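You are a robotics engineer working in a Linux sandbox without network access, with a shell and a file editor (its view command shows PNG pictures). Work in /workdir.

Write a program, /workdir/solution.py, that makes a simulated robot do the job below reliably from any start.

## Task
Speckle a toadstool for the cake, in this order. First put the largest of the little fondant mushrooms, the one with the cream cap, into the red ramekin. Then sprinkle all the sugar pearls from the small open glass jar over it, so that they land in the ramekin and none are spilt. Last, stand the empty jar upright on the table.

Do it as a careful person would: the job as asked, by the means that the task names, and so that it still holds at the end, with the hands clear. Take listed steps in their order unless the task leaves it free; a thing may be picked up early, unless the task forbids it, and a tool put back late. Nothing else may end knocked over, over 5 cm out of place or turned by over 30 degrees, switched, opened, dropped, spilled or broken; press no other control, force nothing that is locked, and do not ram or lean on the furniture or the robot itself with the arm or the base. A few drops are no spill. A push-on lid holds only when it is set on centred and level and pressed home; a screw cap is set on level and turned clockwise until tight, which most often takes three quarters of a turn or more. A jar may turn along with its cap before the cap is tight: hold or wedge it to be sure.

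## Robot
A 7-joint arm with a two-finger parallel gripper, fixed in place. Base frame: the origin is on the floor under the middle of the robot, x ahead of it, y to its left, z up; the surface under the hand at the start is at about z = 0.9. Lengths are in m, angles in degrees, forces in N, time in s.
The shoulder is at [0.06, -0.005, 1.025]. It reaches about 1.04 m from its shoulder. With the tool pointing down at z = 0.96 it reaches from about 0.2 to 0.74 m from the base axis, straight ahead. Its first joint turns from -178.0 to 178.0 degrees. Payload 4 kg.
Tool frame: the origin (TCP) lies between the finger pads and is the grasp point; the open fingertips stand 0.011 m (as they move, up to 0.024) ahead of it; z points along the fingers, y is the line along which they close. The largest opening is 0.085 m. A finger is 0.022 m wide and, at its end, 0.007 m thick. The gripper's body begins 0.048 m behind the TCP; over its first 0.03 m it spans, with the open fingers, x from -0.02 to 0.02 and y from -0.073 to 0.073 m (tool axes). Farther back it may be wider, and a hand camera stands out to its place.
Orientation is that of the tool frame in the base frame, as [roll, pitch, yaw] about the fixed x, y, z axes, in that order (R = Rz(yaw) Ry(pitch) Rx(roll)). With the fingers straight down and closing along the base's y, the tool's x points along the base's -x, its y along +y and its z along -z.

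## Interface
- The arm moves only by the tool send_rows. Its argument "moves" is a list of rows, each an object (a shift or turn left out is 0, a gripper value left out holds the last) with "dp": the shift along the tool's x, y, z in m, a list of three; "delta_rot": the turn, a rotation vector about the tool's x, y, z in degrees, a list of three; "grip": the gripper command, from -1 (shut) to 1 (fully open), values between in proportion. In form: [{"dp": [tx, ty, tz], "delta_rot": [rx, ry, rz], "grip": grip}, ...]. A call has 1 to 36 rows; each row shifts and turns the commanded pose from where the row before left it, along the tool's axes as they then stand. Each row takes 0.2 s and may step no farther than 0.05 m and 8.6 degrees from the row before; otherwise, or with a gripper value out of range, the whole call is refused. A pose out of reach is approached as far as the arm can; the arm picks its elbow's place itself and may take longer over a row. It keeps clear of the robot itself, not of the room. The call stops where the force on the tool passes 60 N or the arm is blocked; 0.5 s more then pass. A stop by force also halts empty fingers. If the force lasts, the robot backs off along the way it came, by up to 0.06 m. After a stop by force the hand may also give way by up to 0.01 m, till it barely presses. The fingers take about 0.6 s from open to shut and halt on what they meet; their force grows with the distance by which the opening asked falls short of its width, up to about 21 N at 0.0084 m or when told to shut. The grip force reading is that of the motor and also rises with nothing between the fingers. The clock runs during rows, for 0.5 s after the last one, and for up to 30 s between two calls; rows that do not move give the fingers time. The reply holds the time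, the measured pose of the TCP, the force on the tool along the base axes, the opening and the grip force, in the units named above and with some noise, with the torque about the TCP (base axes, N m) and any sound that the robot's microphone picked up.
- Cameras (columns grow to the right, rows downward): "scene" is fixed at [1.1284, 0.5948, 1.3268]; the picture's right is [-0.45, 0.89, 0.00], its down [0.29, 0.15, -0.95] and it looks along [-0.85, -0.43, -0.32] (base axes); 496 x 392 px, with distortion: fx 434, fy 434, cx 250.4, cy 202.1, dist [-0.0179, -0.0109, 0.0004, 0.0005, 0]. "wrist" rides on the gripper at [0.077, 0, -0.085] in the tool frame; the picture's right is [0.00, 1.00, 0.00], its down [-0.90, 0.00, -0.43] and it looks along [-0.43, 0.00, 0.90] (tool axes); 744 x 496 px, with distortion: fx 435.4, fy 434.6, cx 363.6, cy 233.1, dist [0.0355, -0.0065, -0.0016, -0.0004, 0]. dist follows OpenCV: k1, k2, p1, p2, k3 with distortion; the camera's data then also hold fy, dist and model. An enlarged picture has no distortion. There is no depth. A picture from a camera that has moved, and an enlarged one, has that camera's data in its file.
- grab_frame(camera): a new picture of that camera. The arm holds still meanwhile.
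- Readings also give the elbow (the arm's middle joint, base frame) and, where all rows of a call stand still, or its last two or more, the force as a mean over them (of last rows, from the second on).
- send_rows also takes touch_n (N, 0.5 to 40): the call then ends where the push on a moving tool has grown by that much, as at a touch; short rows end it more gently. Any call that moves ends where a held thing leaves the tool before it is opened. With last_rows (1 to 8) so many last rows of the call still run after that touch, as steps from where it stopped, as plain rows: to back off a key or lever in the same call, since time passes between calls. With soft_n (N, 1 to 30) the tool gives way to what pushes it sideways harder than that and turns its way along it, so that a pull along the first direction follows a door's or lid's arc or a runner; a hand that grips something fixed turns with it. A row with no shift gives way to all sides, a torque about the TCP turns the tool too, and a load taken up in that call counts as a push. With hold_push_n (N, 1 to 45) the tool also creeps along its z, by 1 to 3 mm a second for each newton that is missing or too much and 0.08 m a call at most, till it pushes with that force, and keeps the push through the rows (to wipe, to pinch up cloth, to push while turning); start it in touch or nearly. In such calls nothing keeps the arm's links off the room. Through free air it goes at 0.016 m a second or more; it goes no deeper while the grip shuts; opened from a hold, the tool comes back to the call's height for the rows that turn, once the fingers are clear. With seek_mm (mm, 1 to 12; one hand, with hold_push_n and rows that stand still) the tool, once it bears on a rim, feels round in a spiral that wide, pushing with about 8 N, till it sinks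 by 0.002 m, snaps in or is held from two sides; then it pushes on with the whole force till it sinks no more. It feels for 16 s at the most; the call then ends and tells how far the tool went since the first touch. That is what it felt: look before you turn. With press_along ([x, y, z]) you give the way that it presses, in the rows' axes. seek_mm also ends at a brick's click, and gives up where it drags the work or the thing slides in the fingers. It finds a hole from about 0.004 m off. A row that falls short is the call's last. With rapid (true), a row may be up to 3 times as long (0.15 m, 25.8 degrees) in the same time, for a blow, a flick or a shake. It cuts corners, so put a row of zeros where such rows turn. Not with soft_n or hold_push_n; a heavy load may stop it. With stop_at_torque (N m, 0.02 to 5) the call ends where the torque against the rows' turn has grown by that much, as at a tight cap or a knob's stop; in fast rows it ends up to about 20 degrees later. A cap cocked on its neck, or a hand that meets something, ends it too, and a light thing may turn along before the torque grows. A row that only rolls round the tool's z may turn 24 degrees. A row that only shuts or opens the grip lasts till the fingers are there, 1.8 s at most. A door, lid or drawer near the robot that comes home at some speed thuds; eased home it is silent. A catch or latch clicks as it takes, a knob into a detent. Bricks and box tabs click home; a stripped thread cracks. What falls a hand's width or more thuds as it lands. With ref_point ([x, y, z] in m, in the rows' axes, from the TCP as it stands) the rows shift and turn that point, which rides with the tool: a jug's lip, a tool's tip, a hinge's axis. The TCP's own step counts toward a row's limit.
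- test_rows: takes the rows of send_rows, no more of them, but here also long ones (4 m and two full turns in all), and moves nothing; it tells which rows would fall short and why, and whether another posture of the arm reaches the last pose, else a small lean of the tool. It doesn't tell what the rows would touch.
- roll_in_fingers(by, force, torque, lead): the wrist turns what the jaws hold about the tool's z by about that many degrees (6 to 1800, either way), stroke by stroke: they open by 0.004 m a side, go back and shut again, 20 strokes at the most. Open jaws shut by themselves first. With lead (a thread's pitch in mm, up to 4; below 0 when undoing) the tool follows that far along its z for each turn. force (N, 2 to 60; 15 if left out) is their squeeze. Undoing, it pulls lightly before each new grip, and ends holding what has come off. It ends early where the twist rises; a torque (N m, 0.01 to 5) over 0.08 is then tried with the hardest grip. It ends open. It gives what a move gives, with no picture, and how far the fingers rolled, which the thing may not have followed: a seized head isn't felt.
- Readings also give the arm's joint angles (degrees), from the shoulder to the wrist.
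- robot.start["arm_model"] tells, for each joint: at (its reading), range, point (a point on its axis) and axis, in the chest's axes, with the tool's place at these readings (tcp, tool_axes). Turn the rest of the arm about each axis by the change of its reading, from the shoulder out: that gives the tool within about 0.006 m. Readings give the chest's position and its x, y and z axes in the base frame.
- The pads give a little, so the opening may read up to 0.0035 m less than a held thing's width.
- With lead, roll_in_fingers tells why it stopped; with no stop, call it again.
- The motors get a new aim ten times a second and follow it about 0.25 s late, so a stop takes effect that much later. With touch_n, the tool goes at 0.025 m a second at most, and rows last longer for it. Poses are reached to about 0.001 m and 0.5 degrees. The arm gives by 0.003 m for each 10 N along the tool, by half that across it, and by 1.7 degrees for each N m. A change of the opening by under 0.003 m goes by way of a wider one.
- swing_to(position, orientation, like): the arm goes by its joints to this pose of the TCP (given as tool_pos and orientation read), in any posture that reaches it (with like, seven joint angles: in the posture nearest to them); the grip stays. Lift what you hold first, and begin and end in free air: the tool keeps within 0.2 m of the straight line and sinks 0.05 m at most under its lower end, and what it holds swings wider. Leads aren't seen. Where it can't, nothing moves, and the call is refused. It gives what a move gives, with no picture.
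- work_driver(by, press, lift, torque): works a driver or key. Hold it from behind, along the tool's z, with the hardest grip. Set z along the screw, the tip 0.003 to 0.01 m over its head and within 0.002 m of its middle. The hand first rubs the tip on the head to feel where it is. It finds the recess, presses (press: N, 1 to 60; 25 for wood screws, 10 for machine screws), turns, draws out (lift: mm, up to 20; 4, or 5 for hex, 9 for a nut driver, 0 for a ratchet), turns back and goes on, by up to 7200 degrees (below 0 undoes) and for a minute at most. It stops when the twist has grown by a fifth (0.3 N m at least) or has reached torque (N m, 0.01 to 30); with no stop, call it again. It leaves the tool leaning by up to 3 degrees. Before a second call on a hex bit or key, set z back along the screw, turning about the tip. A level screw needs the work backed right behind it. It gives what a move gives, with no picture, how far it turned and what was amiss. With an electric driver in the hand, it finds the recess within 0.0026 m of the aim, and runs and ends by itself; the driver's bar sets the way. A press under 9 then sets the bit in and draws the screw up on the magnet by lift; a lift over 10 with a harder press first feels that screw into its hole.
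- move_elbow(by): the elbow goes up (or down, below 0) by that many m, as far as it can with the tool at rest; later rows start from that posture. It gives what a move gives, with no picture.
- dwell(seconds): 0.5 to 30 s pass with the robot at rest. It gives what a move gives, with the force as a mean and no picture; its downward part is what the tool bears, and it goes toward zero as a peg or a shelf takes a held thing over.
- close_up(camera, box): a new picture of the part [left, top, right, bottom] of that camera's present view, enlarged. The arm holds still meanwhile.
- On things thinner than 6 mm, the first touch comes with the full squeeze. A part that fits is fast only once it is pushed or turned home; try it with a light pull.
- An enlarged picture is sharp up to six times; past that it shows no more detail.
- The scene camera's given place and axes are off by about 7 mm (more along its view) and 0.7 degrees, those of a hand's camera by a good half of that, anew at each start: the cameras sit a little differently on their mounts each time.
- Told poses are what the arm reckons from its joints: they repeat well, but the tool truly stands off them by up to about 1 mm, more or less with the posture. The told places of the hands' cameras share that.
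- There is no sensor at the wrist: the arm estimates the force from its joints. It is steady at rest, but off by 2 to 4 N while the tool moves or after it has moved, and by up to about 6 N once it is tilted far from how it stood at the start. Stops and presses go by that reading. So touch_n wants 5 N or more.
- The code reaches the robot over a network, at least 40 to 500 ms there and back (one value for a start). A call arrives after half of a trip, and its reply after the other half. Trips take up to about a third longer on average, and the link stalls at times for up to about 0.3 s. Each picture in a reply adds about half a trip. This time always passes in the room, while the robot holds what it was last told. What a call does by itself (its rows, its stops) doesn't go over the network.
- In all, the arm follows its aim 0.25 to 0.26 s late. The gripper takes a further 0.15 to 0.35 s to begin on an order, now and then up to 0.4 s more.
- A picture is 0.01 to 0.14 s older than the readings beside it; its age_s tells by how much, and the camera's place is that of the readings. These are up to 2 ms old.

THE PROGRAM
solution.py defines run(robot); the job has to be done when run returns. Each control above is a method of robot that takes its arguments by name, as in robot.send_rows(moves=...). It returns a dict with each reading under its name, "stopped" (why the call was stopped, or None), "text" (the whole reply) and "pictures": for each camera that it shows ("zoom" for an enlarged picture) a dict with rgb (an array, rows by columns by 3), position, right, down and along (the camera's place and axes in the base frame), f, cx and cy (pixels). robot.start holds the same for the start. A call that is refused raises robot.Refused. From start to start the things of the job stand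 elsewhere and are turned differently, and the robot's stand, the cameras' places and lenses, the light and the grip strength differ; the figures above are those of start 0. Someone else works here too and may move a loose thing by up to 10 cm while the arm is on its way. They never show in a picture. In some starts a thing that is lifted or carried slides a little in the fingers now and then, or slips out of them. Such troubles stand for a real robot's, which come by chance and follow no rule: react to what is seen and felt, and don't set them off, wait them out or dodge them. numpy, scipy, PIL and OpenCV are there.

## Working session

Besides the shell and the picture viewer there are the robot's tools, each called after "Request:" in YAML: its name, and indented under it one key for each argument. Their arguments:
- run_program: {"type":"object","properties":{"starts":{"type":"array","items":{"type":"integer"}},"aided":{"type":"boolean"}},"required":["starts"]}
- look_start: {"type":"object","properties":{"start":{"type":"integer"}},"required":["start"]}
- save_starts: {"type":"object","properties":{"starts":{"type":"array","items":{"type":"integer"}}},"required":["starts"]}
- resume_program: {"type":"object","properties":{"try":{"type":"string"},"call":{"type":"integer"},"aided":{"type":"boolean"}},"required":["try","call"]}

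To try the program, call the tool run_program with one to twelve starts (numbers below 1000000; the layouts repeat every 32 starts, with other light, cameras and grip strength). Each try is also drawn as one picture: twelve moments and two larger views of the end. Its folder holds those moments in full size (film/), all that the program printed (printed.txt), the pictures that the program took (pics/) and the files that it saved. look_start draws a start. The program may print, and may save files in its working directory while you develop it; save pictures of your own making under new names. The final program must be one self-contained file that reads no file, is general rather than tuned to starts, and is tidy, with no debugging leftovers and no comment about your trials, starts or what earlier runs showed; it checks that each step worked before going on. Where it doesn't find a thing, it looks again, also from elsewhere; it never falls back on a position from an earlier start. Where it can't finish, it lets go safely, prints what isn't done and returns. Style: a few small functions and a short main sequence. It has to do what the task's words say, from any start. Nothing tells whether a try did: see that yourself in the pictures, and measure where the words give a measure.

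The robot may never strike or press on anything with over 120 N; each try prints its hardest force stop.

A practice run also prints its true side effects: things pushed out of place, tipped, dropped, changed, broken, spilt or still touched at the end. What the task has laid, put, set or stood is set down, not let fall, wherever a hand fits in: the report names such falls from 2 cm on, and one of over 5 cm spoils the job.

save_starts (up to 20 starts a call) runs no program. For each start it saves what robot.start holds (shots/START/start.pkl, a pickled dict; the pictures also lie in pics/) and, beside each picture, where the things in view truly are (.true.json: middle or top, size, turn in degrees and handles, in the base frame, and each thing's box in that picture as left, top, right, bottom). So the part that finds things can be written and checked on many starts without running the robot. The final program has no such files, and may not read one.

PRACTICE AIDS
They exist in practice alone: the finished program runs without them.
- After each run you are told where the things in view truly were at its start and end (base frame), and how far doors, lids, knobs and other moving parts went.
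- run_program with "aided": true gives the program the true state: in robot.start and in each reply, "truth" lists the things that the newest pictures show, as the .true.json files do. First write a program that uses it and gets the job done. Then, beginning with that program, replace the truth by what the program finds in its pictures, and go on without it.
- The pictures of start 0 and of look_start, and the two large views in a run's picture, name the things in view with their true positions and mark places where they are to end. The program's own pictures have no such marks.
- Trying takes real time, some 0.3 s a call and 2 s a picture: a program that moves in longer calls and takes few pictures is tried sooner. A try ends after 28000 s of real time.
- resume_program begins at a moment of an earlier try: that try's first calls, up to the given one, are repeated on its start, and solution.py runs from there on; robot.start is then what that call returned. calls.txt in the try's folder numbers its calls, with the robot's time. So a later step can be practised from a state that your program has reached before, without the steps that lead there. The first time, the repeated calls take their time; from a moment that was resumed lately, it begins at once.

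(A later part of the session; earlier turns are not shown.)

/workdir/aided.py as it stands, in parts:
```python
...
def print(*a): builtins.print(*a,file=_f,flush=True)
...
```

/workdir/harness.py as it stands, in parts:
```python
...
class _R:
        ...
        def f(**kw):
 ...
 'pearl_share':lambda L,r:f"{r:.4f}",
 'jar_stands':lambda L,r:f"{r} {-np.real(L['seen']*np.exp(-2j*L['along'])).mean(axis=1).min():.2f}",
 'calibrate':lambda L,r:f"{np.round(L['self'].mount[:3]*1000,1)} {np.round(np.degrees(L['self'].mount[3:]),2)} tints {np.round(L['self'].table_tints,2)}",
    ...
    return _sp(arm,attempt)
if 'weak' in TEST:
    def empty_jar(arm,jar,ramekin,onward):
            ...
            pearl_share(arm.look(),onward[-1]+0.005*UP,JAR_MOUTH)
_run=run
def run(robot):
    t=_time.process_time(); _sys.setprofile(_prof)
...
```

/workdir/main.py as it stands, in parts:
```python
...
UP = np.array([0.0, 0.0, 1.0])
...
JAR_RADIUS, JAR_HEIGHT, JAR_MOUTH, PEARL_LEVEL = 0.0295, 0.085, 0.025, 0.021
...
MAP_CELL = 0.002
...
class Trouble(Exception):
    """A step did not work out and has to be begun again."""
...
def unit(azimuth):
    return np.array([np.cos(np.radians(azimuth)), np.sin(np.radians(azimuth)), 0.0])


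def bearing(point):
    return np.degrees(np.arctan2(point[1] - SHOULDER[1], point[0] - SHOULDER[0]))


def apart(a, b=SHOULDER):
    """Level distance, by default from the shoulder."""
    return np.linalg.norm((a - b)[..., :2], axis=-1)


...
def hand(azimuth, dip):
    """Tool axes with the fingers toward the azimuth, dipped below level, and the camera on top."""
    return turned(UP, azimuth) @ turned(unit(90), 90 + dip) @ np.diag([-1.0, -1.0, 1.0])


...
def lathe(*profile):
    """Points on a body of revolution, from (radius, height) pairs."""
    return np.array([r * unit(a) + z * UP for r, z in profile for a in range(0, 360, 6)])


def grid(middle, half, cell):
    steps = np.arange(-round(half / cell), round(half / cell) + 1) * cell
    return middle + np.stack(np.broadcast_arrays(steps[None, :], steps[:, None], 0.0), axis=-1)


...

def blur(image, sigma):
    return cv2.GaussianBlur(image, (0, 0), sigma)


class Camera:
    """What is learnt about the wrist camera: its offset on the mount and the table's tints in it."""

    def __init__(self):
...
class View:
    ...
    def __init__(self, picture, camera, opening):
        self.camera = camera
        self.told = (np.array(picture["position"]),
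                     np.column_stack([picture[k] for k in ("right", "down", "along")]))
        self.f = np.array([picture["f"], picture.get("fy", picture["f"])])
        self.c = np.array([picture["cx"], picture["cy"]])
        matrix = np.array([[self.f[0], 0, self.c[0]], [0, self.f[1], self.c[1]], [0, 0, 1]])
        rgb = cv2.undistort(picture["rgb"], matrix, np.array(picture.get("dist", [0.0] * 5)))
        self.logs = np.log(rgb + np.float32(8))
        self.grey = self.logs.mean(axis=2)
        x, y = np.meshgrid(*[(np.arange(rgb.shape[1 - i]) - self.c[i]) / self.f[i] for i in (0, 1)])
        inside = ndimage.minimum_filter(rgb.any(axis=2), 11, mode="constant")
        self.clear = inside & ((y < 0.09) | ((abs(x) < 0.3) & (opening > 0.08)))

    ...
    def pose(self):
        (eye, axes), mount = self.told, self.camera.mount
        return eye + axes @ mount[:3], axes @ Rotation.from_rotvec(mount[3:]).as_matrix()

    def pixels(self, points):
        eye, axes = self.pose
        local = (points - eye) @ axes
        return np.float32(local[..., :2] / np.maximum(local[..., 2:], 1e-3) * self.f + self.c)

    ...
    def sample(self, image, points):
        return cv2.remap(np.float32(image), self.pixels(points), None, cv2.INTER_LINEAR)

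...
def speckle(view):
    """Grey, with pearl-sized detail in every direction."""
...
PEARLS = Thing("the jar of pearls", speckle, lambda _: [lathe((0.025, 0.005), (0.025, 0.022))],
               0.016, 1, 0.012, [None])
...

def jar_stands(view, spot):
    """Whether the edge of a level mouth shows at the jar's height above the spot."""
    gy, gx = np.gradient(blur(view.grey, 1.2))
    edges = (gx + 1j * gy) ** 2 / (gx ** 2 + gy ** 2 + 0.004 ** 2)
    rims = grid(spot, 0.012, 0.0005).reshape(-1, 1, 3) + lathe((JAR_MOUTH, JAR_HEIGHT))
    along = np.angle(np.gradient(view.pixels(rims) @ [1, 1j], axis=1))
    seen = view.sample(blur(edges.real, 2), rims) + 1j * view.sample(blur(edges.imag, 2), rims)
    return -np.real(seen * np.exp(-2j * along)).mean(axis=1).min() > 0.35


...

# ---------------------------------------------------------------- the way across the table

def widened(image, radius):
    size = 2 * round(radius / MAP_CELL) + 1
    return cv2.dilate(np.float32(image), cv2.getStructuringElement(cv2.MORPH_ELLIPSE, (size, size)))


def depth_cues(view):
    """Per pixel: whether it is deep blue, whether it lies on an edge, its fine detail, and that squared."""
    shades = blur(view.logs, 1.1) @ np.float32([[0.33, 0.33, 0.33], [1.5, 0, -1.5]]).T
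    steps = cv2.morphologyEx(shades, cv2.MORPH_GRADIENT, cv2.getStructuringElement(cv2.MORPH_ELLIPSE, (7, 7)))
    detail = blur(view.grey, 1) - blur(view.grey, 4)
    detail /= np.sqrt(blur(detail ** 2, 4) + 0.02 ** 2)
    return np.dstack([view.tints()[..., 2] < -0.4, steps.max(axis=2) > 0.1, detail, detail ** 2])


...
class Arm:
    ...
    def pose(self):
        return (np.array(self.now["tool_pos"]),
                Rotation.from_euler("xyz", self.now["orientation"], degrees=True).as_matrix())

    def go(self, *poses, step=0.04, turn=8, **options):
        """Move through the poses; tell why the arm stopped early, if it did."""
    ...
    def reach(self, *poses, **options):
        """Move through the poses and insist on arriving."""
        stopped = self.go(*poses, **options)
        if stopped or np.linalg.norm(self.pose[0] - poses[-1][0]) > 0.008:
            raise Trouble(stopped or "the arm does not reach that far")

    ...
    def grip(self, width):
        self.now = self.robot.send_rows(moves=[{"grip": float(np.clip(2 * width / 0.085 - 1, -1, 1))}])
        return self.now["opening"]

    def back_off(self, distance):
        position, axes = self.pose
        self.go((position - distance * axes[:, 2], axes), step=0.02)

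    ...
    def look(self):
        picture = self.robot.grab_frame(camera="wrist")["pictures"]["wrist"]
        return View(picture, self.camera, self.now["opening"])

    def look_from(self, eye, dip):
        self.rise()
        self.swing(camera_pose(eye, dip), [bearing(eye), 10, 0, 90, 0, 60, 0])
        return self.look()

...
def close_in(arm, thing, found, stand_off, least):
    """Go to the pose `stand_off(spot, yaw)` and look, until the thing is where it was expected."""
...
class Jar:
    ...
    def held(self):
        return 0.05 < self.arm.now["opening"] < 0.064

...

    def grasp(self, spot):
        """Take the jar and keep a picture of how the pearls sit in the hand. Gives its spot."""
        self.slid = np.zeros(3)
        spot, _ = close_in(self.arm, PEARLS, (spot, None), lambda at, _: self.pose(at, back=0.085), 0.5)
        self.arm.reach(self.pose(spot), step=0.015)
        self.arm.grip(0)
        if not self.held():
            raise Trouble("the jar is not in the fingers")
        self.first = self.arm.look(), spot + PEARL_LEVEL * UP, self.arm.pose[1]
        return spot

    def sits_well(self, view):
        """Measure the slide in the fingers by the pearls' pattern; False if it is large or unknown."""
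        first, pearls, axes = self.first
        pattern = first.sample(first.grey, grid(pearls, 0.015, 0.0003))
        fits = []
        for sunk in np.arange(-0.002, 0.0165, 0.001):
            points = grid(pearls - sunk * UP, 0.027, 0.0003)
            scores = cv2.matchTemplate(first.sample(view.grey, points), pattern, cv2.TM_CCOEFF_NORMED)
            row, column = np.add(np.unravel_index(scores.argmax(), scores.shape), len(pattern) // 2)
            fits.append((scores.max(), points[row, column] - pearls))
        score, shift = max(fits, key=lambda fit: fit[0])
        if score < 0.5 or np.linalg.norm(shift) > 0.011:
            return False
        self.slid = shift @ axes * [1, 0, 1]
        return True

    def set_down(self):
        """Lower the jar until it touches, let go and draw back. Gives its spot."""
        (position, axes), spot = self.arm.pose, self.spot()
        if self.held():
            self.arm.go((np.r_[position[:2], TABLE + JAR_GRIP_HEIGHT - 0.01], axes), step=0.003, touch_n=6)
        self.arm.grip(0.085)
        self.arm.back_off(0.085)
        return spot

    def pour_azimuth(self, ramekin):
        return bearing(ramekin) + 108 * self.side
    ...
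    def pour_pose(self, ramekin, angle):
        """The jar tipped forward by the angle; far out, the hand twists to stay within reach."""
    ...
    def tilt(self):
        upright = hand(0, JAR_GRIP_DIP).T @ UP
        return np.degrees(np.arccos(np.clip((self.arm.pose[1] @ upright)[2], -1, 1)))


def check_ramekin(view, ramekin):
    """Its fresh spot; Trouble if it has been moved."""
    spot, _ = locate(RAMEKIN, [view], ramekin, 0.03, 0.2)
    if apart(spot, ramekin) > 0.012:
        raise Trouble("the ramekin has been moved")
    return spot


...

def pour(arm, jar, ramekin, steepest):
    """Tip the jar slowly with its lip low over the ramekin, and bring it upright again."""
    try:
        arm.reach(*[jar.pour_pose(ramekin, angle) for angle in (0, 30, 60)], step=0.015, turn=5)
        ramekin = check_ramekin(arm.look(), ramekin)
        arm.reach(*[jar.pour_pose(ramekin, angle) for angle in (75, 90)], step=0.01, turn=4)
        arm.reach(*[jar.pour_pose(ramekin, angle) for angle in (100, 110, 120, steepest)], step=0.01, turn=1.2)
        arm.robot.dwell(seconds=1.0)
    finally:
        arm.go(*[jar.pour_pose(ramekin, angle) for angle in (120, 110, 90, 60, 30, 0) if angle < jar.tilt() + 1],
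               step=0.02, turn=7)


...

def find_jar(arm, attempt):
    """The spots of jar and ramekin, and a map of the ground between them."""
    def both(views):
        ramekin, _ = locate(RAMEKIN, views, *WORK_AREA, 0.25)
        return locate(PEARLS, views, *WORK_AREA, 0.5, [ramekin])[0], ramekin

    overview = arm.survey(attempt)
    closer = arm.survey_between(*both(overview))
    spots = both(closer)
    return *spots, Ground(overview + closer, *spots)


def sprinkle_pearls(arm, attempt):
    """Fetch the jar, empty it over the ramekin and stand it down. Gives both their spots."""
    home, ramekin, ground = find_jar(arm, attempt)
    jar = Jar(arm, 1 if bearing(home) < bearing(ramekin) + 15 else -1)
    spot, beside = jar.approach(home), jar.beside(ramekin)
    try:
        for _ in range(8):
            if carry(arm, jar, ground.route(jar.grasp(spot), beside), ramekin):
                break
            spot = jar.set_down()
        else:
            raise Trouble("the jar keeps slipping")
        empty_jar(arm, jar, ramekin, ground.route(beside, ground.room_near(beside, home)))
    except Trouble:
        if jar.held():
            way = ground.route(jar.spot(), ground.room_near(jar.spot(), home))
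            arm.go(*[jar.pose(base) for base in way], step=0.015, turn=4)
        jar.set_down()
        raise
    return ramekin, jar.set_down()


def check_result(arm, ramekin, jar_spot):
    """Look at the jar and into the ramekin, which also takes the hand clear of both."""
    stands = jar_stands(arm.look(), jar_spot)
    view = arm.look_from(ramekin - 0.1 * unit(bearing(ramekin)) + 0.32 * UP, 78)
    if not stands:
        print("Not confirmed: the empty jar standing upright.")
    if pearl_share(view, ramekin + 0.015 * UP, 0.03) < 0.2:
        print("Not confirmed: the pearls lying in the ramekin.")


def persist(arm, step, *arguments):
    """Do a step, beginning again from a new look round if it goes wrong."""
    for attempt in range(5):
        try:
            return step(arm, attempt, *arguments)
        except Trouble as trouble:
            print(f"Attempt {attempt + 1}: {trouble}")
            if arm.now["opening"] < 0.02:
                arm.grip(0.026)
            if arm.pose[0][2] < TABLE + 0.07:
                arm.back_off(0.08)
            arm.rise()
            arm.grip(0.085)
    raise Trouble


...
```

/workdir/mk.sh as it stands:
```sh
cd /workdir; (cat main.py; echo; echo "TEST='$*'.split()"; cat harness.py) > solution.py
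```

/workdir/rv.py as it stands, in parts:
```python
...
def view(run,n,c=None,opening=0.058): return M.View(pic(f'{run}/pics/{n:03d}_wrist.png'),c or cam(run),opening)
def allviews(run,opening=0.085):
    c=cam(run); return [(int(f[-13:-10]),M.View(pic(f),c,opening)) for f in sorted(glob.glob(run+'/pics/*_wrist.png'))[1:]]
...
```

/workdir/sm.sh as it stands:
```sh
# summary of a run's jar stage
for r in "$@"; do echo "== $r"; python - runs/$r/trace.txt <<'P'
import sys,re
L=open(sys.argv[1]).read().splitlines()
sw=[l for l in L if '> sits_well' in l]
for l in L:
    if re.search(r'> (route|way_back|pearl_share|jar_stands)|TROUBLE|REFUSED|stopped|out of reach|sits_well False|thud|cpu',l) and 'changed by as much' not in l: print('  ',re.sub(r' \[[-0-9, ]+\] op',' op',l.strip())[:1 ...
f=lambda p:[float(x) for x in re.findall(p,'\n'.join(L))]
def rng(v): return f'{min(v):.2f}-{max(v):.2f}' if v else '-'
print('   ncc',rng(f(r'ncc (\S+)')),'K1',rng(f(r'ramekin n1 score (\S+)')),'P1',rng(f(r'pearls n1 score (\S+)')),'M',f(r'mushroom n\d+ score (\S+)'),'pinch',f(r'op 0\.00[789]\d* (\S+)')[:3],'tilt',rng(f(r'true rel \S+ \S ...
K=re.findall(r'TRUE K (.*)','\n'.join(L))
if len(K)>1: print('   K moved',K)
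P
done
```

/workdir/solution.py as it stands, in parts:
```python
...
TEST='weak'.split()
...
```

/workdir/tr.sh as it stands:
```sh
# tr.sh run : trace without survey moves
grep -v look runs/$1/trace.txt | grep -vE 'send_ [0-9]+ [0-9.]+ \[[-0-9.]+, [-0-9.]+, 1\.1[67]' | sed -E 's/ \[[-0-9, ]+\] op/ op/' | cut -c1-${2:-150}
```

```bash
cd /workdir && sh mk.sh; cat > e1.py <<'P'
import glob,re,cv2,numpy as np,main as M,rv
def cases():
    for run in sorted(glob.glob('runs/02[345]_*'))+sorted(glob.glob('runs/013_*')):
        t=open(run+'/trace.txt').read(); sh=re.findall(r'pearl_share (\S+)',t)[:-1]
        V=rv.allviews(run,0.058)[-2-(7 if '025' in run else 1):-2]
        for (n,v),s in zip(V,sh[-len(V):]):
            eye,ax=v.told
            T=ax@np.linalg.inv(np.array([[0,-0.9026,-0.4305],[1,0,0],[0,-0.4305,0.9026]]))
            tcp=eye-T@M.LENS
            yield run[5:],s,v,tcp-0.037*M.UP
if __name__=='__main__':
    ims=[]
    for run,s,v,mid in cases():
        p=M.grid(mid,0.03,0.0004); im=np.uint8(np.clip(v.sample(np.exp(v.logs)-8,p),0,255))[...,::-1].copy()
        cv2.circle(im,(75,75),62,(0,255,0),1); cv2.putText(im,run+' '+s,(2,10),0,0.36,(0,255,255),1); ims.append(im)
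    while len(ims)%7: ims.append(ims[0]*0)
    cv2.imwrite('/tmp/a.png',np.vstack([np.hstack(ims[i:i+7]) for i in range(0,len(ims),7)]))
P
python e1.py; grep -h pearl_share runs/025*/trace.txt | awk '{printf "%s ",$3}'
```

```text
0.7032 0.1381 0.0177 0.0183 0.0221 0.0176 0.0209 0.8159 0.4286 0.0494 0.0029 0.0023 0.0051 0.0017 0.0027 0.8359 0.9348 0.7939 0.7920 0.7843 0.7461 0.6122 0.5385 0.6936 
```

View /tmp/a.png

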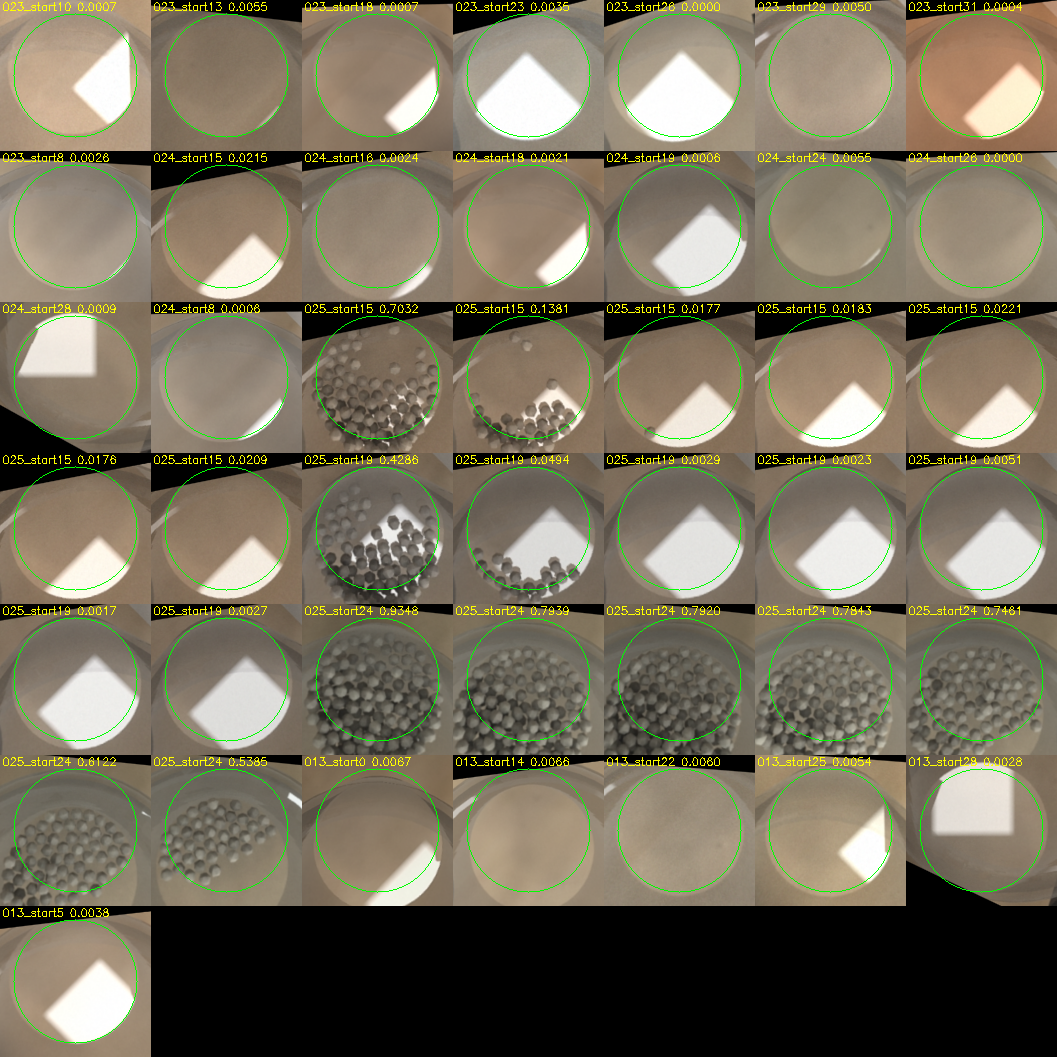

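```bash
cd /workdir && sh tr.sh 025_start24 110 | grep -vE "locate|route" | tail -n 95 | awk '/send_/{printf "\n%s n%s t%s op %s %s |",$1,$3,$4,$9,$10} /TRUE J/{printf " %s",$0} />/{printf " %s",$0}' | sed 's/  */ /g'; echo; sh tr.sh 024_start24 110 | grep -E "sits|TRUE J" | tail -n 22 | tr '\n' ' ' | sed 's/  */ /g'
```

```text
126 n4 t173.1 op 0.0573 23.9 | TRUE J [0.546, 0.218, 0.96] 129.0 0 > sits_well True ncc 0.98 shift [0. 0. 0.] true rel 3 -1 tilt 0
128 n25 t179.4 op 0.0569 23.7 | TRUE J [0.515, 0.24, 0.986] -134.0 87
129 n19 t183.8 op 0.0569 23.2 | TRUE J [0.507, 0.246, 0.993] -98.0 107
130 n21 t188.7 op 0.0569 22.6 | TRUE J [0.547, 0.22, 0.963] 127.0 3
131 n4 t190.1 op 0.0569 23.1 | TRUE J [0.569, 0.202, 0.96] 122.0 3 TRUE J [0.569, 0.203, 0.96] 122.0 3 > pearl_share 0.9348
133 n4 t191.8 op 0.0569 22.5 | TRUE J [0.546, 0.22, 0.959] 127.0 3
134 n25 t197.6 op 0.0569 22.8 | TRUE J [0.515, 0.24, 0.985] -142.0 83
135 n21 t202.4 op 0.0569 22.4 | TRUE J [0.506, 0.248, 0.993] -105.0 102
136 n21 t207.3 op 0.0569 22.9 | TRUE J [0.546, 0.221, 0.964] 127.0 10
137 n4 t208.7 op 0.0569 23.1 | TRUE J [0.569, 0.205, 0.961] 122.0 11 TRUE J [0.568, 0.205, 0.961] 122.0 11 > pearl_share 0.7939
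139 n4 t210.4 op 0.0569 22.9 | TRUE J [0.545, 0.222, 0.961] 127.0 10
140 n25 t216.1 op 0.0569 23.6 | TRUE J [0.515, 0.241, 0.984] -149.0 80
141 n23 t221.3 op 0.0569 23.2 | TRUE J [0.505, 0.248, 0.995] -102.0 104
142 n21 t226.2 op 0.0569 22.4 | TRUE J [0.545, 0.221, 0.964] 127.0 11
143 n4 t227.8 op 0.0569 23.2 | TRUE J [0.568, 0.205, 0.961] 122.0 10 > pearl_share 0.7920
145 n4 t229.5 op 0.0569 22.7 | TRUE J [0.545, 0.222, 0.961] 126.0 10
146 n25 t235.2 op 0.0569 22.5 | TRUE J [0.515, 0.24, 0.984] -148.0 79
147 n24 t240.6 op 0.0569 22.8 | TRUE J [0.504, 0.25, 0.996] -99.0 106
148 n21 t245.6 op 0.0569 22.6 | TRUE J [0.546, 0.221, 0.964] 127.0 11
149 n4 t247.2 op 0.0569 23.2 | TRUE J [0.569, 0.205, 0.961] 122.0 10 TRUE J [0.568, 0.205, 0.961] 122.0 10 > pearl_share 0.7843
151 n4 t248.9 op 0.0569 22.8 | TRUE J [0.545, 0.222, 0.96] 127.0 11
152 n25 t254.5 op 0.0569 22.6 | TRUE J [0.515, 0.241, 0.984] -149.0 79
153 n26 t260.4 op 0.0569 23.0 | TRUE J [0.503, 0.249, 0.997] -96.0 108
154 n22 t265.4 op 0.0569 23.2 | TRUE J [0.545, 0.221, 0.964] 127.0 10
155 n4 t266.9 op 0.0569 22.2 | TRUE J [0.569, 0.205, 0.961] 123.0 10 TRUE J [0.568, 0.205, 0.961] 123.0 10 > pearl_share 0.7461
157 n4 t268.5 op 0.0569 22.8 | TRUE J [0.546, 0.221, 0.961] 126.0 11
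158 n25 t274.2 op 0.0569 22.5 | TRUE J [0.515, 0.241, 0.984] -149.0 80
159 n28 t280.4 op 0.0569 22.5 | TRUE J [0.501, 0.251, 0.997] -99.0 106
160 n22 t285.5 op 0.0569 22.6 | TRUE J [0.546, 0.222, 0.966] 127.0 14
161 n4 t286.9 op 0.0569 22.5 | TRUE J [0.569, 0.206, 0.963] 122.0 15 TRUE J [0.568, 0.206, 0.963] 122.0 15 > pearl_share 0.6122
163 n4 t288.6 op 0.0569 22.3 | TRUE J [0.545, 0.223, 0.963] 127.0 14
164 n25 t294.3 op 0.0569 22.7 | TRUE J [0.514, 0.241, 0.982] -156.0 75
165 n32 t301.3 op 0.0569 22.8 | TRUE J [0.497, 0.253, 1.002] -95.0 109
166 n23 t306.5 op 0.0569 22.9 | TRUE J [0.545, 0.224, 0.968] 127.0 18
167 n4 t308.0 op 0.0569 22.9 | TRUE J [0.569, 0.203, 0.96] 122.0 14 TRUE J [0.57, 0.203, 0.961] 122.0 14 > pearl_share 0.5385
169 n10 t310.4 op 0.0569 23.3 | TRUE J [0.569, 0.203, 0.947] 122.0 14
170 n1 t311.9 op 0.085 0.1 | TRUE J [0.568, 0.214, 0.942] 122.0 0
171 n5 t313.5 op 0.085 0.0 | > jar_stands True 0.48
173 n5 t315.4 op 0.085 0.0 | > pearl_share 0.6936
 > sits_well True ncc 0.84 shift [ 0.6 -1.8 -4. ] true rel 1 -5 tilt 1 TRUE J [0.447, 0.023, 0.959] 118.0 1 TRUE J [0.447, 0.022, 0.959] 118.0 1 > sits_well True ncc 0.84 shift [ 0.6 -1.8 -4. ] true rel 1 -5 tilt 1 TRUE J [0.447, 0.064, 0.96] 124.0 1 > sits_well True ncc 0.84 shift [ 0.6 -1.8 -4. ] true rel 1 -5 tilt 1 TRUE J [0.455, 0.103, 0.96] 128.0 1 > sits_well True ncc 0.83 shift [ 0.6 -1.8 -4. ] true rel 1 -4 tilt 1 TRUE J [0.493, 0.143, 0.959] 128.0 1 > sits_well True ncc 0.84 shift [ 0.6 -1.8 -4. ] true rel 1 -4 tilt 1 TRUE J [0.532, 0.183, 0.96] 126.0 1 > sits_well True ncc 0.84 shift [ 0.6 -1.8 -4. ] true rel 1 -4 tilt 1 TRUE J [0.545, 0.218, 0.96] 126.0 1 > sits_well True ncc 0.84 shift [ 0.6 -1.8 -4. ] true rel 1 -4 tilt 1 TRUE J [0.526, 0.232, 0.984] -175.0 59 TRUE J [0.526, 0.232, 0.985] -175.0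 59 TRUE J [0.516, 0.238, 0.987] -132.0 88 TRUE J [0.499, 0.252, 1.01] -79.0 125 TRUE J [0.548, 0.211, 0.959] 126.0 2 TRUE J [0.57, 0.197, 0.954] 122.0 2 TRUE J [0.57, 0.197, 0.943] 122.0 2 TRUE J [0.57, 0.199, 0.942] 122.0 0 
```

```bash
cd /workdir && cat > e2.py <<'P'
from e1 import *
import pickle,os
C=list(cases()); ims=[]
el=lambda n:cv2.getStructuringElement(cv2.MORPH_ELLIPSE,(n,n))
for run,s,v,mid in C:
    p=M.grid(mid,0.036,0.0004)
    inside=M.ndimage.minimum_filter(v.sample(v.grey,p)>2.5,9)
    g=np.where(inside,v.sample(M.blur(v.grey,1),p),0).astype(np.float32)
    bh=cv2.morphologyEx(cv2.morphologyEx(g,cv2.MORPH_BLACKHAT,el(15)),cv2.MORPH_OPEN,el(7))*inside*(M.apart(p,mid)<0.027)
    sp=v.sample(M.speckle(v),p)*(M.apart(p,mid)<0.025)
    im=np.uint8(np.clip(np.dstack([sp*255,bh*1500,v.sample(np.exp(v.grey)-8,p)*0.6]),0,255))[15:-15,15:-15].copy()
    cv2.putText(im,run[:3]+run[9:]+f' {bh.max():.3f}',(2,10),0,0.4,(0,255,255),1); ims.append(im)
while len(ims)%9: ims.append(ims[0]*0)
cv2.imwrite('/tmp/a.png',np.vstack([np.hstack(ims[i:i+9]) for i in range(0,len(ims),9)]))
P
python e2.py
```

```text
(no output)
```

View /tmp/a.png

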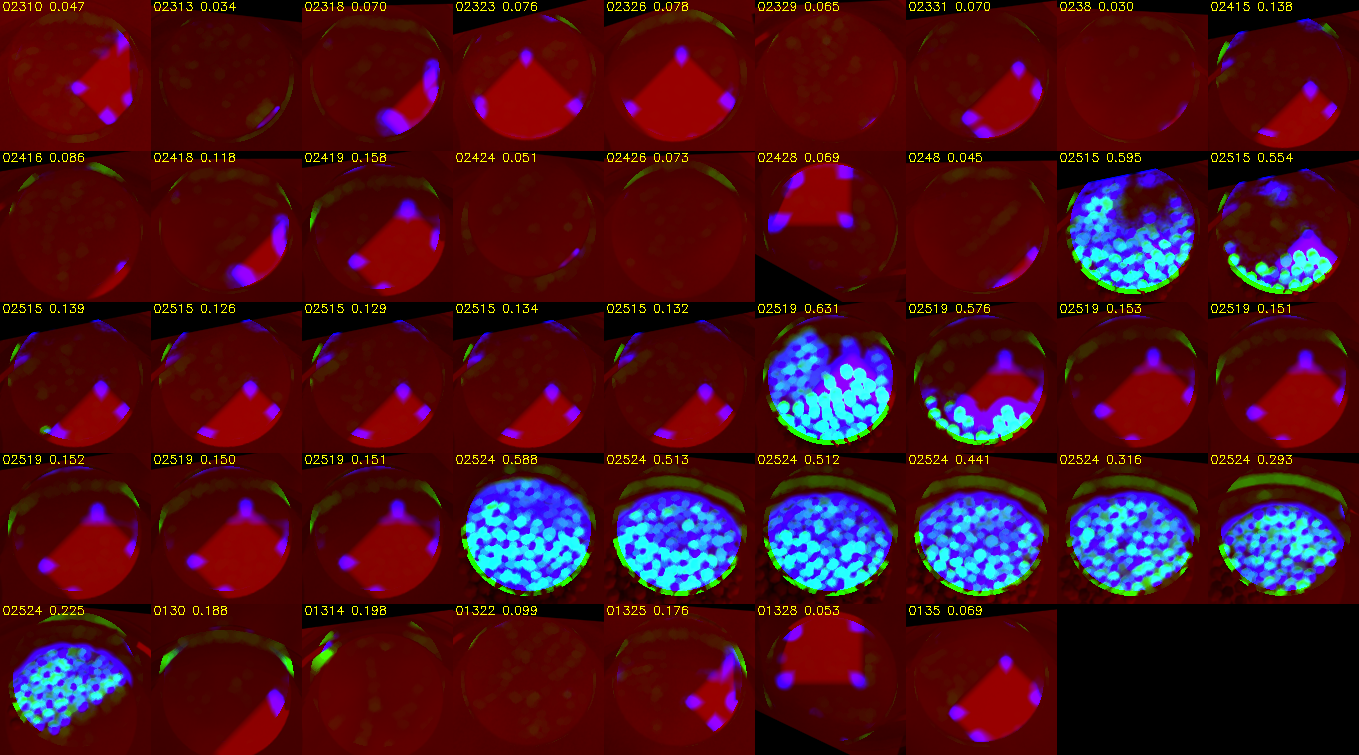

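```bash
cd /workdir && python - <<'P'
s=open('main.py').read()
a=s.index('def jar_stands'); b=s.index('# ---------------------------------------------------------------- the way across')
s=s[:a]+'''def standing_jar(view, spot):
    """The spot, near this one, above which the edge of a level mouth shows at the jar's height."""
    gy, gx = np.gradient(blur(view.grey, 1.2))
    edges = (gx + 1j * gy) ** 2 / (gx ** 2 + gy ** 2 + 0.004 ** 2)
    spots = grid(spot, 0.018, 0.0005).reshape(-1, 1, 3)
    rims = spots + lathe((JAR_MOUTH, JAR_HEIGHT))
    along = np.angle(np.gradient(view.pixels(rims) @ [1, 1j], axis=1))
    seen = view.sample(blur(edges.real, 2), rims) + 1j * view.sample(blur(edges.imag, 2), rims)
    scores = -np.real(seen * np.exp(-2j * along)).mean(axis=1)
    if scores.max() < 0.35:
        raise Trouble("the jar is not seen to stand upright")
    return spots[scores.argmax(), 0]


def pearl_share(view, middle, radius):
    """How much of a level disc shows pearls: speckle that is made of small dark spots."""
    points = grid(middle, radius + 0.01, 0.0004)
    spots = cv2.morphologyEx(view.sample(blur(view.grey, 1), points), cv2.MORPH_BLACKHAT, disc(7))
    shown = view.sample(speckle(view), points) * (cv2.morphologyEx(spots, cv2.MORPH_OPEN, disc(3)) > 0.05)
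    return shown[(apart(points, middle) <= radius) & (view.sample(view.inside, points) == 1)].mean()


'''+s[b:]
s=s.replace('''def blur(image, sigma):
    return cv2.GaussianBlur(image, (0, 0), sigma)
''','''def blur(image, sigma):
    return cv2.GaussianBlur(image, (0, 0), sigma)


def disc(radius):
    return cv2.getStructuringElement(cv2.MORPH_ELLIPSE, (2 * radius + 1, 2 * radius + 1))
''')
s=s.replace('''    size = 2 * round(radius / MAP_CELL) + 1
    return cv2.dilate(np.float32(image), cv2.getStructuringElement(cv2.MORPH_ELLIPSE, (size, size)))''','''    return cv2.dilate(np.float32(image), disc(round(radius / MAP_CELL)))''')
s=s.replace("cv2.MORPH_GRADIENT, cv2.getStructuringElement(cv2.MORPH_ELLIPSE, (7, 7)))","cv2.MORPH_GRADIENT, disc(3))")
s=s.replace('''        inside = ndimage.minimum_filter(rgb.any(axis=2), 11, mode="constant")
        self.clear = inside &''','''        self.inside = ndimage.minimum_filter(rgb.any(axis=2), 11, mode="constant")
        self.clear = self.inside &''')
open('main.py','w').write(s)
P
cat > e3.py <<'P'
from e1 import *
import sys
print(' '.join(f"{run[:3]}_{run[9:]}:{M.pearl_share(v,mid,0.025):.4f}/{M.pearl_share(v,mid,0.027):.4f}" for run,s,v,mid in cases()))
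for run in sorted(glob.glob('runs/02[345]_*')):
    t=open(run+'/trace.txt').read(); f=lambda n:np.r_[[float(x) for x in re.findall(r'TRUE %s \[([^\]]*)\]'%n,t)[-1].split(',')][:2],0.9]
    V=rv.allviews(run)[-2:]; out={}
    def prof(fr,ev,arg):
        if ev=='return' and fr.f_code.co_name=='standing_jar': out['s']=fr.f_locals['scores'].max(); out['p']=fr.f_locals['spots'][fr.f_locals['scores'].argmax(),0]
    r=[]
    for off in ([0.008,0.006,0],[0.06,0,0],[0,-0.05,0]):
        sys.setprofile(prof)
        try: M.standing_jar(V[0][1],f('J')+off)
        except M.Trouble: pass
        sys.setprofile(None); r.append((round(float(out['s']),2),((out['p']-f('J'))[:2]*1000).round(1).tolist()))
    print(run,r[0],r[1][0],r[2][0],round(M.pearl_share(V[1][1],f('K')+0.015*M.UP,0.03),3))
P
python e3.py
```

```text
023_10:0.0000/0.0000 023_13:0.0000/0.0000 023_18:0.0000/0.0000 023_23:0.0000/0.0009 023_26:0.0000/0.0000 023_29:0.0000/0.0001 023_31:0.0000/0.0000 023_8:0.0000/0.0000 024_15:0.0024/0.0077 024_16:0.0004/0.0012 024_18:0.0000/0.0000 024_19:0.0001/0.0006 024_24:0.0000/0.0000 024_26:0.0000/0.0000 024_28:0.0000/0.0000 024_8:0.0000/0.0000 025_15:0.4301/0.4314 025_15:0.1379/0.1617 025_15:0.0014/0.0054 025_15:0.0000/0.0036 025_15:0.0001/0.0043 025_15:0.0000/0.0039 025_15:0.0001/0.0039 025_19:0.4700/0.4493 025_19:0.1188/0.1330 025_19:0.0000/0.0004 025_19:0.0000/0.0003 025_19:0.0000/0.0004 025_19:0.0000/0.0003 025_19:0.0000/0.0008 025_24:0.5516/0.5204 025_24:0.4437/0.4230 025_24:0.4266/0.4043 025_24:0.4304/0.4097 025_24:0.4171/0.3812 025_24:0.3427/0.3141 025_24:0.2762/0.2422 013_0:0.0022/0.0040 013_14:0.0007/0.0018 013_22:0.0000/0.0000 013_25:0.0017/0.0060 013_28:0.0000/0.0000 013_5:0.0000/0.0002
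runs/023_start10 (0.58, [1.0, 3.0]) 0.11 0.21 0.41
runs/023_start13 (0.55, [1.0, -1.5]) 0.16 0.21 0.425
runs/023_start18 (0.54, [-1.5, -1.5]) 0.22 0.16 0.372
runs/023_start23 (0.55, [1.0, -1.5]) 0.17 0.14 0.435
runs/023_start26 (0.64, [-1.0, -0.5]) 0.2 0.12 0.465
runs/023_start29 (0.45, [-4.0, -2.0]) 0.14 0.23 0.398
runs/023_start31 (0.53, [-3.5, -1.0]) 0.21 0.18 0.407
runs/023_start8 (0.5, [0.0, 2.0]) 0.78 0.14 0.501
runs/024_start15 (0.57, [-1.5, -0.5]) 0.14 0.14 0.512
runs/024_start16 (0.58, [-3.0, 1.5]) 0.14 0.17 0.342
runs/024_start18 (0.53, [-0.5, -1.0]) 0.31 0.16 0.35
runs/024_start19 (0.61, [1.0, -1.5]) 0.12 0.15 0.48
runs/024_start24 (0.56, [2.0, -2.0]) 0.16 0.16 0.453
runs/024_start26 (0.55, [0.0, 0.0]) 0.17 0.23 0.422
runs/024_start28 (0.61, [1.0, 0.0]) 0.14 0.24 0.462
runs/024_start8 (0.51, [0.5, 2.0]) 0.27 0.15 0.471
runs/025_start15 (0.56, [-1.0, -1.0]) 0.12 0.14 0.486
runs/025_start19 (0.63, [1.5, -2.0]) 0.13 0.15 0.467
runs/025_start24 (0.54, [2.0, -1.5]) 0.19 0.21 0.364
```

```bash
cd /workdir && python - <<'P'
s=open('main.py').read()
a=s.index('    def grasp(self, spot):'); b=s.index('    def sits_well')
s=s[:a]+'''    def take(self, spot):
        self.arm.reach(self.pose(spot), step=0.015)
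        self.arm.grip(0)
        if not self.held():
            raise Trouble("the jar is not in the fingers")

    def find_and_take(self, spot):
        """Take the full jar and keep a picture of how the pearls sit in the hand. Gives its spot."""
        spot, _ = close_in(self.arm, PEARLS, (spot, None), lambda at, _: self.pose(at, back=0.085), 0.5)
        self.take(spot)
        self.first = self.arm.look(), spot + PEARL_LEVEL * UP, self.arm.pose[1]
        return spot

'''+s[b:]
s=s.replace("jar.grasp(spot)","jar.find_and_take(spot)")
s=s.replace('''        self.arm.back_off(0.085)
        return spot
''','''        self.arm.back_off(0.085)
        self.slid = np.zeros(3)
        return spot
''')
a=s.index('def pour(arm'); b=s.index('def find_jar')
s=s[:a]+'''def pour(arm, jar, ramekin):
    """Tip the jar slowly with its lip low over the ramekin, and bring it upright again."""
    try:
        arm.reach(*[jar.pour_pose(ramekin, angle) for angle in (0, 30, 60)], step=0.015, turn=5)
        ramekin = check_ramekin(arm.look(), ramekin)
        arm.reach(*[jar.pour_pose(ramekin, angle) for angle in (75, 90)], step=0.01, turn=4)
        arm.go(*[jar.pour_pose(ramekin, angle) for angle in (100, 110, 120, 132)], step=0.01, turn=1.2)
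        arm.robot.dwell(seconds=1.0)
    finally:
        arm.go(*[jar.pour_pose(ramekin, angle) for angle in (120, 110, 90, 60, 30, 0) if angle < jar.tilt() + 1],
               step=0.02, turn=7)


def empty_jar(arm, jar, ramekin, onward):
    """Pour and look into the jar at the end of the way onward.

    Pearls stay in a jar that has turned in the fingers, so it is then stood down and taken afresh.
    """
    for attempt in range(3):
        if attempt:
            spot = jar.set_down()
            jar.take(standing_jar(arm.look(), spot))
            arm.reach(*[jar.pose(base) for base in onward[::-1]], step=0.02, turn=5)
        pour(arm, jar, ramekin)
        arm.reach(*[jar.pose(base) for base in onward], step=0.02, turn=5)
        if pearl_share(arm.look(), onward[-1] + 0.005 * UP, JAR_MOUTH) < 0.005:
            return
    print("Not done: some pearls seem to be left in the jar.")


'''+s[b:]
a=s.index('def check_result'); b=s.index('def persist')
s=s[:a]+'''def check_result(arm, ramekin, jar_spot):
    """Look at the jar and into the ramekin, which also takes the hand clear of both."""
    try:
        standing_jar(arm.look(), jar_spot)
    except Trouble as trouble:
        print(f"Not confirmed: {trouble}.")
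    view = arm.look_from(ramekin - 0.1 * unit(bearing(ramekin)) + 0.32 * UP, 78)
    if pearl_share(view, ramekin + 0.015 * UP, 0.03) < 0.15:
        print("Not confirmed: the pearls are not seen in the ramekin.")


'''+s[b:]
open('main.py','w').write(s)
h=open('harness.py').read()
h=h.replace(''' 'jar_stands':lambda L,r:f"{r} {-np.real(L['seen']*np.exp(-2j*L['along'])).mean(axis=1).min():.2f}",''',''' 'standing_jar':lambda L,r:f"{np.round(r,3)} {L['scores'].max():.2f}",''')
a=h.index("if 'weak' in TEST:"); b=h.index("_run=run\n")
h=h[:a]+'''_pour=pour
def pour(arm,jar,ramekin):
    if 'weak' not in TEST: return _pour(arm,jar,ramekin)
    TEST.remove('weak')
    arm.reach(*[jar.pour_pose(ramekin,a) for a in (0,30,60,75,90)],step=0.015,turn=5)
    arm.reach(*[jar.pour_pose(ramekin,a) for a in (100,110,113)],step=0.01,turn=1.2)
    arm.go(*[jar.pour_pose(ramekin,a) for a in (110,90,60,30,0)],step=0.02,turn=7)
'''+h[b:]
open('harness.py','w').write(h)
P
sed -i 's/jar_stands/standing_jar/' sm.sh; sh mk.sh weak; python -c "import solution"
python - <<'P'
import glob,re
for f in sorted(glob.glob('/workdir/runs/0[12]*/trace.txt')):
    t=open(f).read(); L=re.findall(r'send_ 1 .* op (0\.0[01]\d*) (\S+)',t)
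    L=[(float(a),float(b)) for a,b in L if float(a)<0.0121]
    jar=re.findall(r'op 0\.05\d* (\S+)',t)
    if any(b>7 for a,b in L): print(f.split('/')[-2],L[:8],jar[:1],[l[:60] for l in t.splitlines() if 'crack' in l or 'broke' in l or 'snap' in l][:1])
P
```

```text
013_start22 [(0.0083, 19.6), (0.0083, 18.9), (0.0083, 19.7), (0.0086, 3.7)] ['34.2'] []
013_start5 [(0.0088, 14.6), (0.0088, 15.3)] ['26.3'] []
023_start23 [(0.0082, 17.9), (0.009, 1.6)] ['38.5'] []
024_start26 [(0.012, 0.1), (0.0083, 19.4), (0.0088, 1.6)] ['40.3'] []
024_start8 [(0.0092, 7.6), (0.0092, 3.5)] ['39.2'] []
```

```bash
cd /workdir && ls runs | grep -E '^0(1[4-9]|2[0-2])' | tr '\n' ' '; for f in runs/01[4-9]_*/printed.txt runs/02[01]_*/printed.txt; do echo "== $f"; head -c 700 $f; done | head -n 120
```

```text
014_start22 015_start22 016_start22 017_start5 018_start3 019_start22 020_start22 021_start3 022_start10 022_start14 022_start7 022_start9 == runs/014_start22/printed.txt
grip 48.0 [0.4963, 0.0896, 0.9269] 0.0083 19.5 [-0.4, 0.5, 0.1] None [([0.508, 0.096, 0.913], -150.0, 9)]
t: 48.0
tool_pos: [0.4963, 0.0896, 0.9269]
orientation: [179.7, -0.1, 27.1]
ft_force: [-0.4, 0.5, 0.1]
mean force: [-0.23, 0.57, 0.06]
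moment: [-0.04, -0.12, 0.05]
opening: 0.0083
grip_force: 19.5
joint angles: [22.3, 25.4, 15.2, 97.7, -7.4, 57.7, 22.6]
elbow: [0.2311, 0.0641, 1.4039]
joints allow a turn about the tool's z of: [250.0, -220.0]
chest position: [0.0, -0.0, 1.0247]
chest axes: [[1.0, 0.0, 0.0], [0.0, 1.0, 0.0], [0.0, 0.0, 1.0]]
dwell 49.6 [0.4963, 0.0896, 0.9269] 0.0083 18.8 [-0.3, 0.5, 0.0] None [([0.508, 0.096, 0.913], -150.0, 9)]
up 51.5 [0.4964, 0.0897, 0.9301] 0.0094 1.== runs/015_start22/printed.txt
ask 0.009 47.9 0.9269 0.0097 0.1  [([0.508, 0.096, 0.913], -150.0, 8)]
   dwell 48.9 0.9269 0.0097 0.1  [([0.508, 0.096, 0.913], -150.0, 8)]
ask 0.0085 51.2 0.9269 0.0094 3.9  [([0.508, 0.096, 0.913], -150.0, 8)]
   dwell 52.3 0.9269 0.0094 3.8  [([0.508, 0.096, 0.913], -150.0, 8)]
ask 0.007 54.6 0.9269 0.0083 17.9  [([0.508, 0.096, 0.913], -150.0, 8)]
   dwell 55.6 0.9269 0.0083 17.3  [([0.508, 0.096, 0.913], -150.0, 8)]
ask 0.0065 58.1 0.9269 0.0086 9.3  [([0.508, 0.096, 0.913], -150.0, 8)]
   dwell 59.2 0.9269 0.0086 9.6  [([0.508, 0.096, 0.913], -150.0, 8)]
ask 0.006 61.7 0.9269 0.0083 19.5  [([0.508, 0.096, 0.913], -150.0, 8)]
   dwell 62.8 0.9269 0.0079 20.0  [([0.508, 0.096, 0.913], -== runs/016_start22/printed.txt
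ask 0.0096 47.9 0.0097 0.1  [([0.508, 0.096, 0.913], 8)]
ask 0.0093 48.6 0.0097 0.1  [([0.508, 0.096, 0.913], 8)]
ask 0.009 49.4 0.0097 0.0  [([0.508, 0.096, 0.913], 8)]
ask 0.0087 50.1 0.0097 0.0  [([0.508, 0.096, 0.913], 8)]
ask 0.0087 50.9 0.0097 0.1  [([0.508, 0.096, 0.913], 8)]
ask 0.0084 51.6 0.0097 0.1  [([0.508, 0.096, 0.913], 8)]
ask 0.0084 52.4 0.0097 0.0  [([0.508, 0.096, 0.913], 8)]
up 53.6 0.0097 0.1  [([0.508, 0.096, 0.913], 8)]
up 54.7 0.0097 0.0  [([0.508, 0.096, 0.913], 8)]
side 56.1 0.0097 0.1  [([0.508, 0.096, 0.913], 8)]
down 57.2 0.0097 0.0  [([0.508, 0.096, 0.913], 8)]
from wide 0.0087 59.5 0.0086 15.7  [([0.508, 0.096, 0.913], 8)]
from wide 0.0084 61.9 0.0094 3.2  [([0== runs/017_start5/printed.txt
ask 0.0096 54.2 0.01 0.0  [([0.506, -0.043, 0.913], 7)]
ask 0.0093 55.2 0.01 0.1  [([0.506, -0.043, 0.913], 7)]
ask 0.009 57.1 0.0096 0.0  [([0.506, -0.043, 0.913], 8)]
ask 0.0087 58.1 0.0096 0.1  [([0.506, -0.043, 0.913], 8)]
ask 0.0087 59.0 0.0096 0.0  [([0.506, -0.043, 0.913], 8)]
ask 0.0084 61.1 0.0088 0.7 stopped in row 1: the held thing left the tool; th [([0.506, -0.043, 0.913], 8)]
ask 0.0084 62.1 0.0088 0.9  [([0.506, -0.043, 0.913], 8)]
up 63.5 0.0088 0.7  [([0.506, -0.042, 0.929], 8)]
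up 64.9 0.0088 1.0  [([0.506, -0.043, 0.943], 8)]
side 66.6 0.0088 0.5  [([0.506, -0.042, 0.943], 8)]
down 68.0 0.0088 1.2  [([0.506, -0.043, 0.913], 7)]
from wide 0.0087 71.0 0.0096 0.2  [([0.506, -== runs/018_start3/printed.txt
ask 0.0096 57.0 0.0096 1.2  [([0.506, 0.027, 0.913], 7)]
ask 0.0093 58.1 0.0096 0.9  [([0.506, 0.027, 0.913], 7)]
ask 0.009 59.2 0.0096 0.9  [([0.506, 0.027, 0.913], 7)]
ask 0.0087 60.2 0.0096 0.8  [([0.506, 0.027, 0.913], 7)]
ask 0.0087 61.4 0.0096 1.4  [([0.506, 0.027, 0.913], 7)]
ask 0.0084 62.6 0.0096 0.9  [([0.506, 0.027, 0.913], 7)]
ask 0.0084 63.6 0.0096 1.1  [([0.506, 0.027, 0.913], 7)]
up 65.2 0.0096 0.8  [([0.506, 0.027, 0.928], 7)]
up 66.8 0.0096 1.3  [([0.507, 0.027, 0.943], 7)]
side 68.4 0.0096 1.2  [([0.506, 0.027, 0.944], 7)]
down 69.9 0.0096 0.3  [([0.506, 0.027, 0.913], 7)]
from wide 0.0087 72.9 0.0093 1.5  [([0.506, 0.027, 0.913], 8)]
from wide 0.0084 75.9 0.0093 2.4  [([0.== runs/019_start22/printed.txt
A 13.0/0.1>9.4/3.5 13.0/0.0>9.4/2.1 13.0/0.0>9.4/2.7 12.2/0.0>8.6/3.8 13.0/0.1>8.6/2.9 13.0/0.1>8.6/3.5
B 8.3/17.4(4.6) 9.4/3.3(5.1) 8.6/4.3(4.6) 17.3/2.3!(5.5) 9.7/0.1(4.5) 9.7/0.1(4.7)
C
== runs/020_start22/printed.txt
13.0>9.4/3.9 13.0>9.4/3.1 13.0>8.3/17.5 13.0>8.6/3.8 13.0>8.6/3.4 13.0>8.6/3.4 13.0>8.6/3.2 13.0>8.6/3.5 13.0>9.4/3.3 13.0>9.4/3.2 13.0>9.4/3.4 13.0>9.4/3.6 13.0>9.4/3.7 13.0>9.4/3.5
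== runs/021_start3/printed.txt
12.5>9.3/5.0 12.8>9.3/4.8 12.8>9.3/4.0 12.8>9.3/4.0 12.8>9.3/4.0 12.8>9.3/4.0 12.8>9.3/4.2 12.8>9.3/3.6 12.8>9.3/3.7 12.8>9.3/4.0 12.8>9.3/3.7 12.8>9.3/3.9 12.8>9.3/3.8 12.8>9.3/3.9
```

```bash
cd /workdir && cut -c1-110 runs/015_start22/printed.txt | tail -n 14; echo; cut -c1-110 runs/016_start22/printed.txt | tail -n 8; echo; grep -E '^(grip|dwell|up|side|down|ask)' runs/014_start22/printed.txt | cut -c1-140 | head -n 20
```

```text
ask 0.009 47.9 0.9269 0.0097 0.1  [([0.508, 0.096, 0.913], -150.0, 8)]
   dwell 48.9 0.9269 0.0097 0.1  [([0.508, 0.096, 0.913], -150.0, 8)]
ask 0.0085 51.2 0.9269 0.0094 3.9  [([0.508, 0.096, 0.913], -150.0, 8)]
   dwell 52.3 0.9269 0.0094 3.8  [([0.508, 0.096, 0.913], -150.0, 8)]
ask 0.007 54.6 0.9269 0.0083 17.9  [([0.508, 0.096, 0.913], -150.0, 8)]
   dwell 55.6 0.9269 0.0083 17.3  [([0.508, 0.096, 0.913], -150.0, 8)]
ask 0.0065 58.1 0.9269 0.0086 9.3  [([0.508, 0.096, 0.913], -150.0, 8)]
   dwell 59.2 0.9269 0.0086 9.6  [([0.508, 0.096, 0.913], -150.0, 8)]
ask 0.006 61.7 0.9269 0.0083 19.5  [([0.508, 0.096, 0.913], -150.0, 8)]
   dwell 62.8 0.9269 0.0079 20.0  [([0.508, 0.096, 0.913], -150.0, 8)]
ask 0.005 64.9 0.9269 0.0079 23.6  [([0.508, 0.096, 0.913], -150.0, 8)]
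   dwell 65.9 0.9269 0.0076 23.2  [([0.508, 0.096, 0.913], -150.0, 8)]

ask 0.0084 52.4 0.0097 0.0  [([0.508, 0.096, 0.913], 8)]
up 53.6 0.0097 0.1  [([0.508, 0.096, 0.913], 8)]
up 54.7 0.0097 0.0  [([0.508, 0.096, 0.913], 8)]
side 56.1 0.0097 0.1  [([0.508, 0.096, 0.913], 8)]
down 57.2 0.0097 0.0  [([0.508, 0.096, 0.913], 8)]
from wide 0.0087 59.5 0.0086 15.7  [([0.508, 0.096, 0.913], 8)]
from wide 0.0084 61.9 0.0094 3.2  [([0.508, 0.096, 0.913], 8)]
from wide 0.0081 64.4 0.0083 17.5  [([0.508, 0.096, 0.913], 8)]

grip 48.0 [0.4963, 0.0896, 0.9269] 0.0083 19.5 [-0.4, 0.5, 0.1] None [([0.508, 0.096, 0.913], -150.0, 9)]
grip_force: 19.5
dwell 49.6 [0.4963, 0.0896, 0.9269] 0.0083 18.8 [-0.3, 0.5, 0.0] None [([0.508, 0.096, 0.913], -150.0, 9)]
up 51.5 [0.4964, 0.0897, 0.9301] 0.0094 1.8 [-0.3, -0.3, -0.8] stopped in row 1: the held thing left the tool; the commanded pose is now the
up 52.4 [0.496, 0.0896, 0.9334] 0.0083 19.0 [-0.4, -0.1, -1.1] None [([0.508, 0.096, 0.916], -150.0, 7)]
up 53.1 [0.4961, 0.0894, 0.936] 0.0083 19.4 [0.7, -0.2, -0.9] None [([0.508, 0.096, 0.919], -150.0, 7)]
up 53.9 [0.4956, 0.0898, 0.9395] 0.0083 19.3 [-0.1, 0.3, -0.8] None [([0.507, 0.096, 0.922], -150.0, 7)]
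up 54.8 [0.4961, 0.0895, 0.9416] 0.0083 19.5 [-0.2, -0.4, -0.3] None [([0.508, 0.096, 0.924], -150.0, 7)]
```

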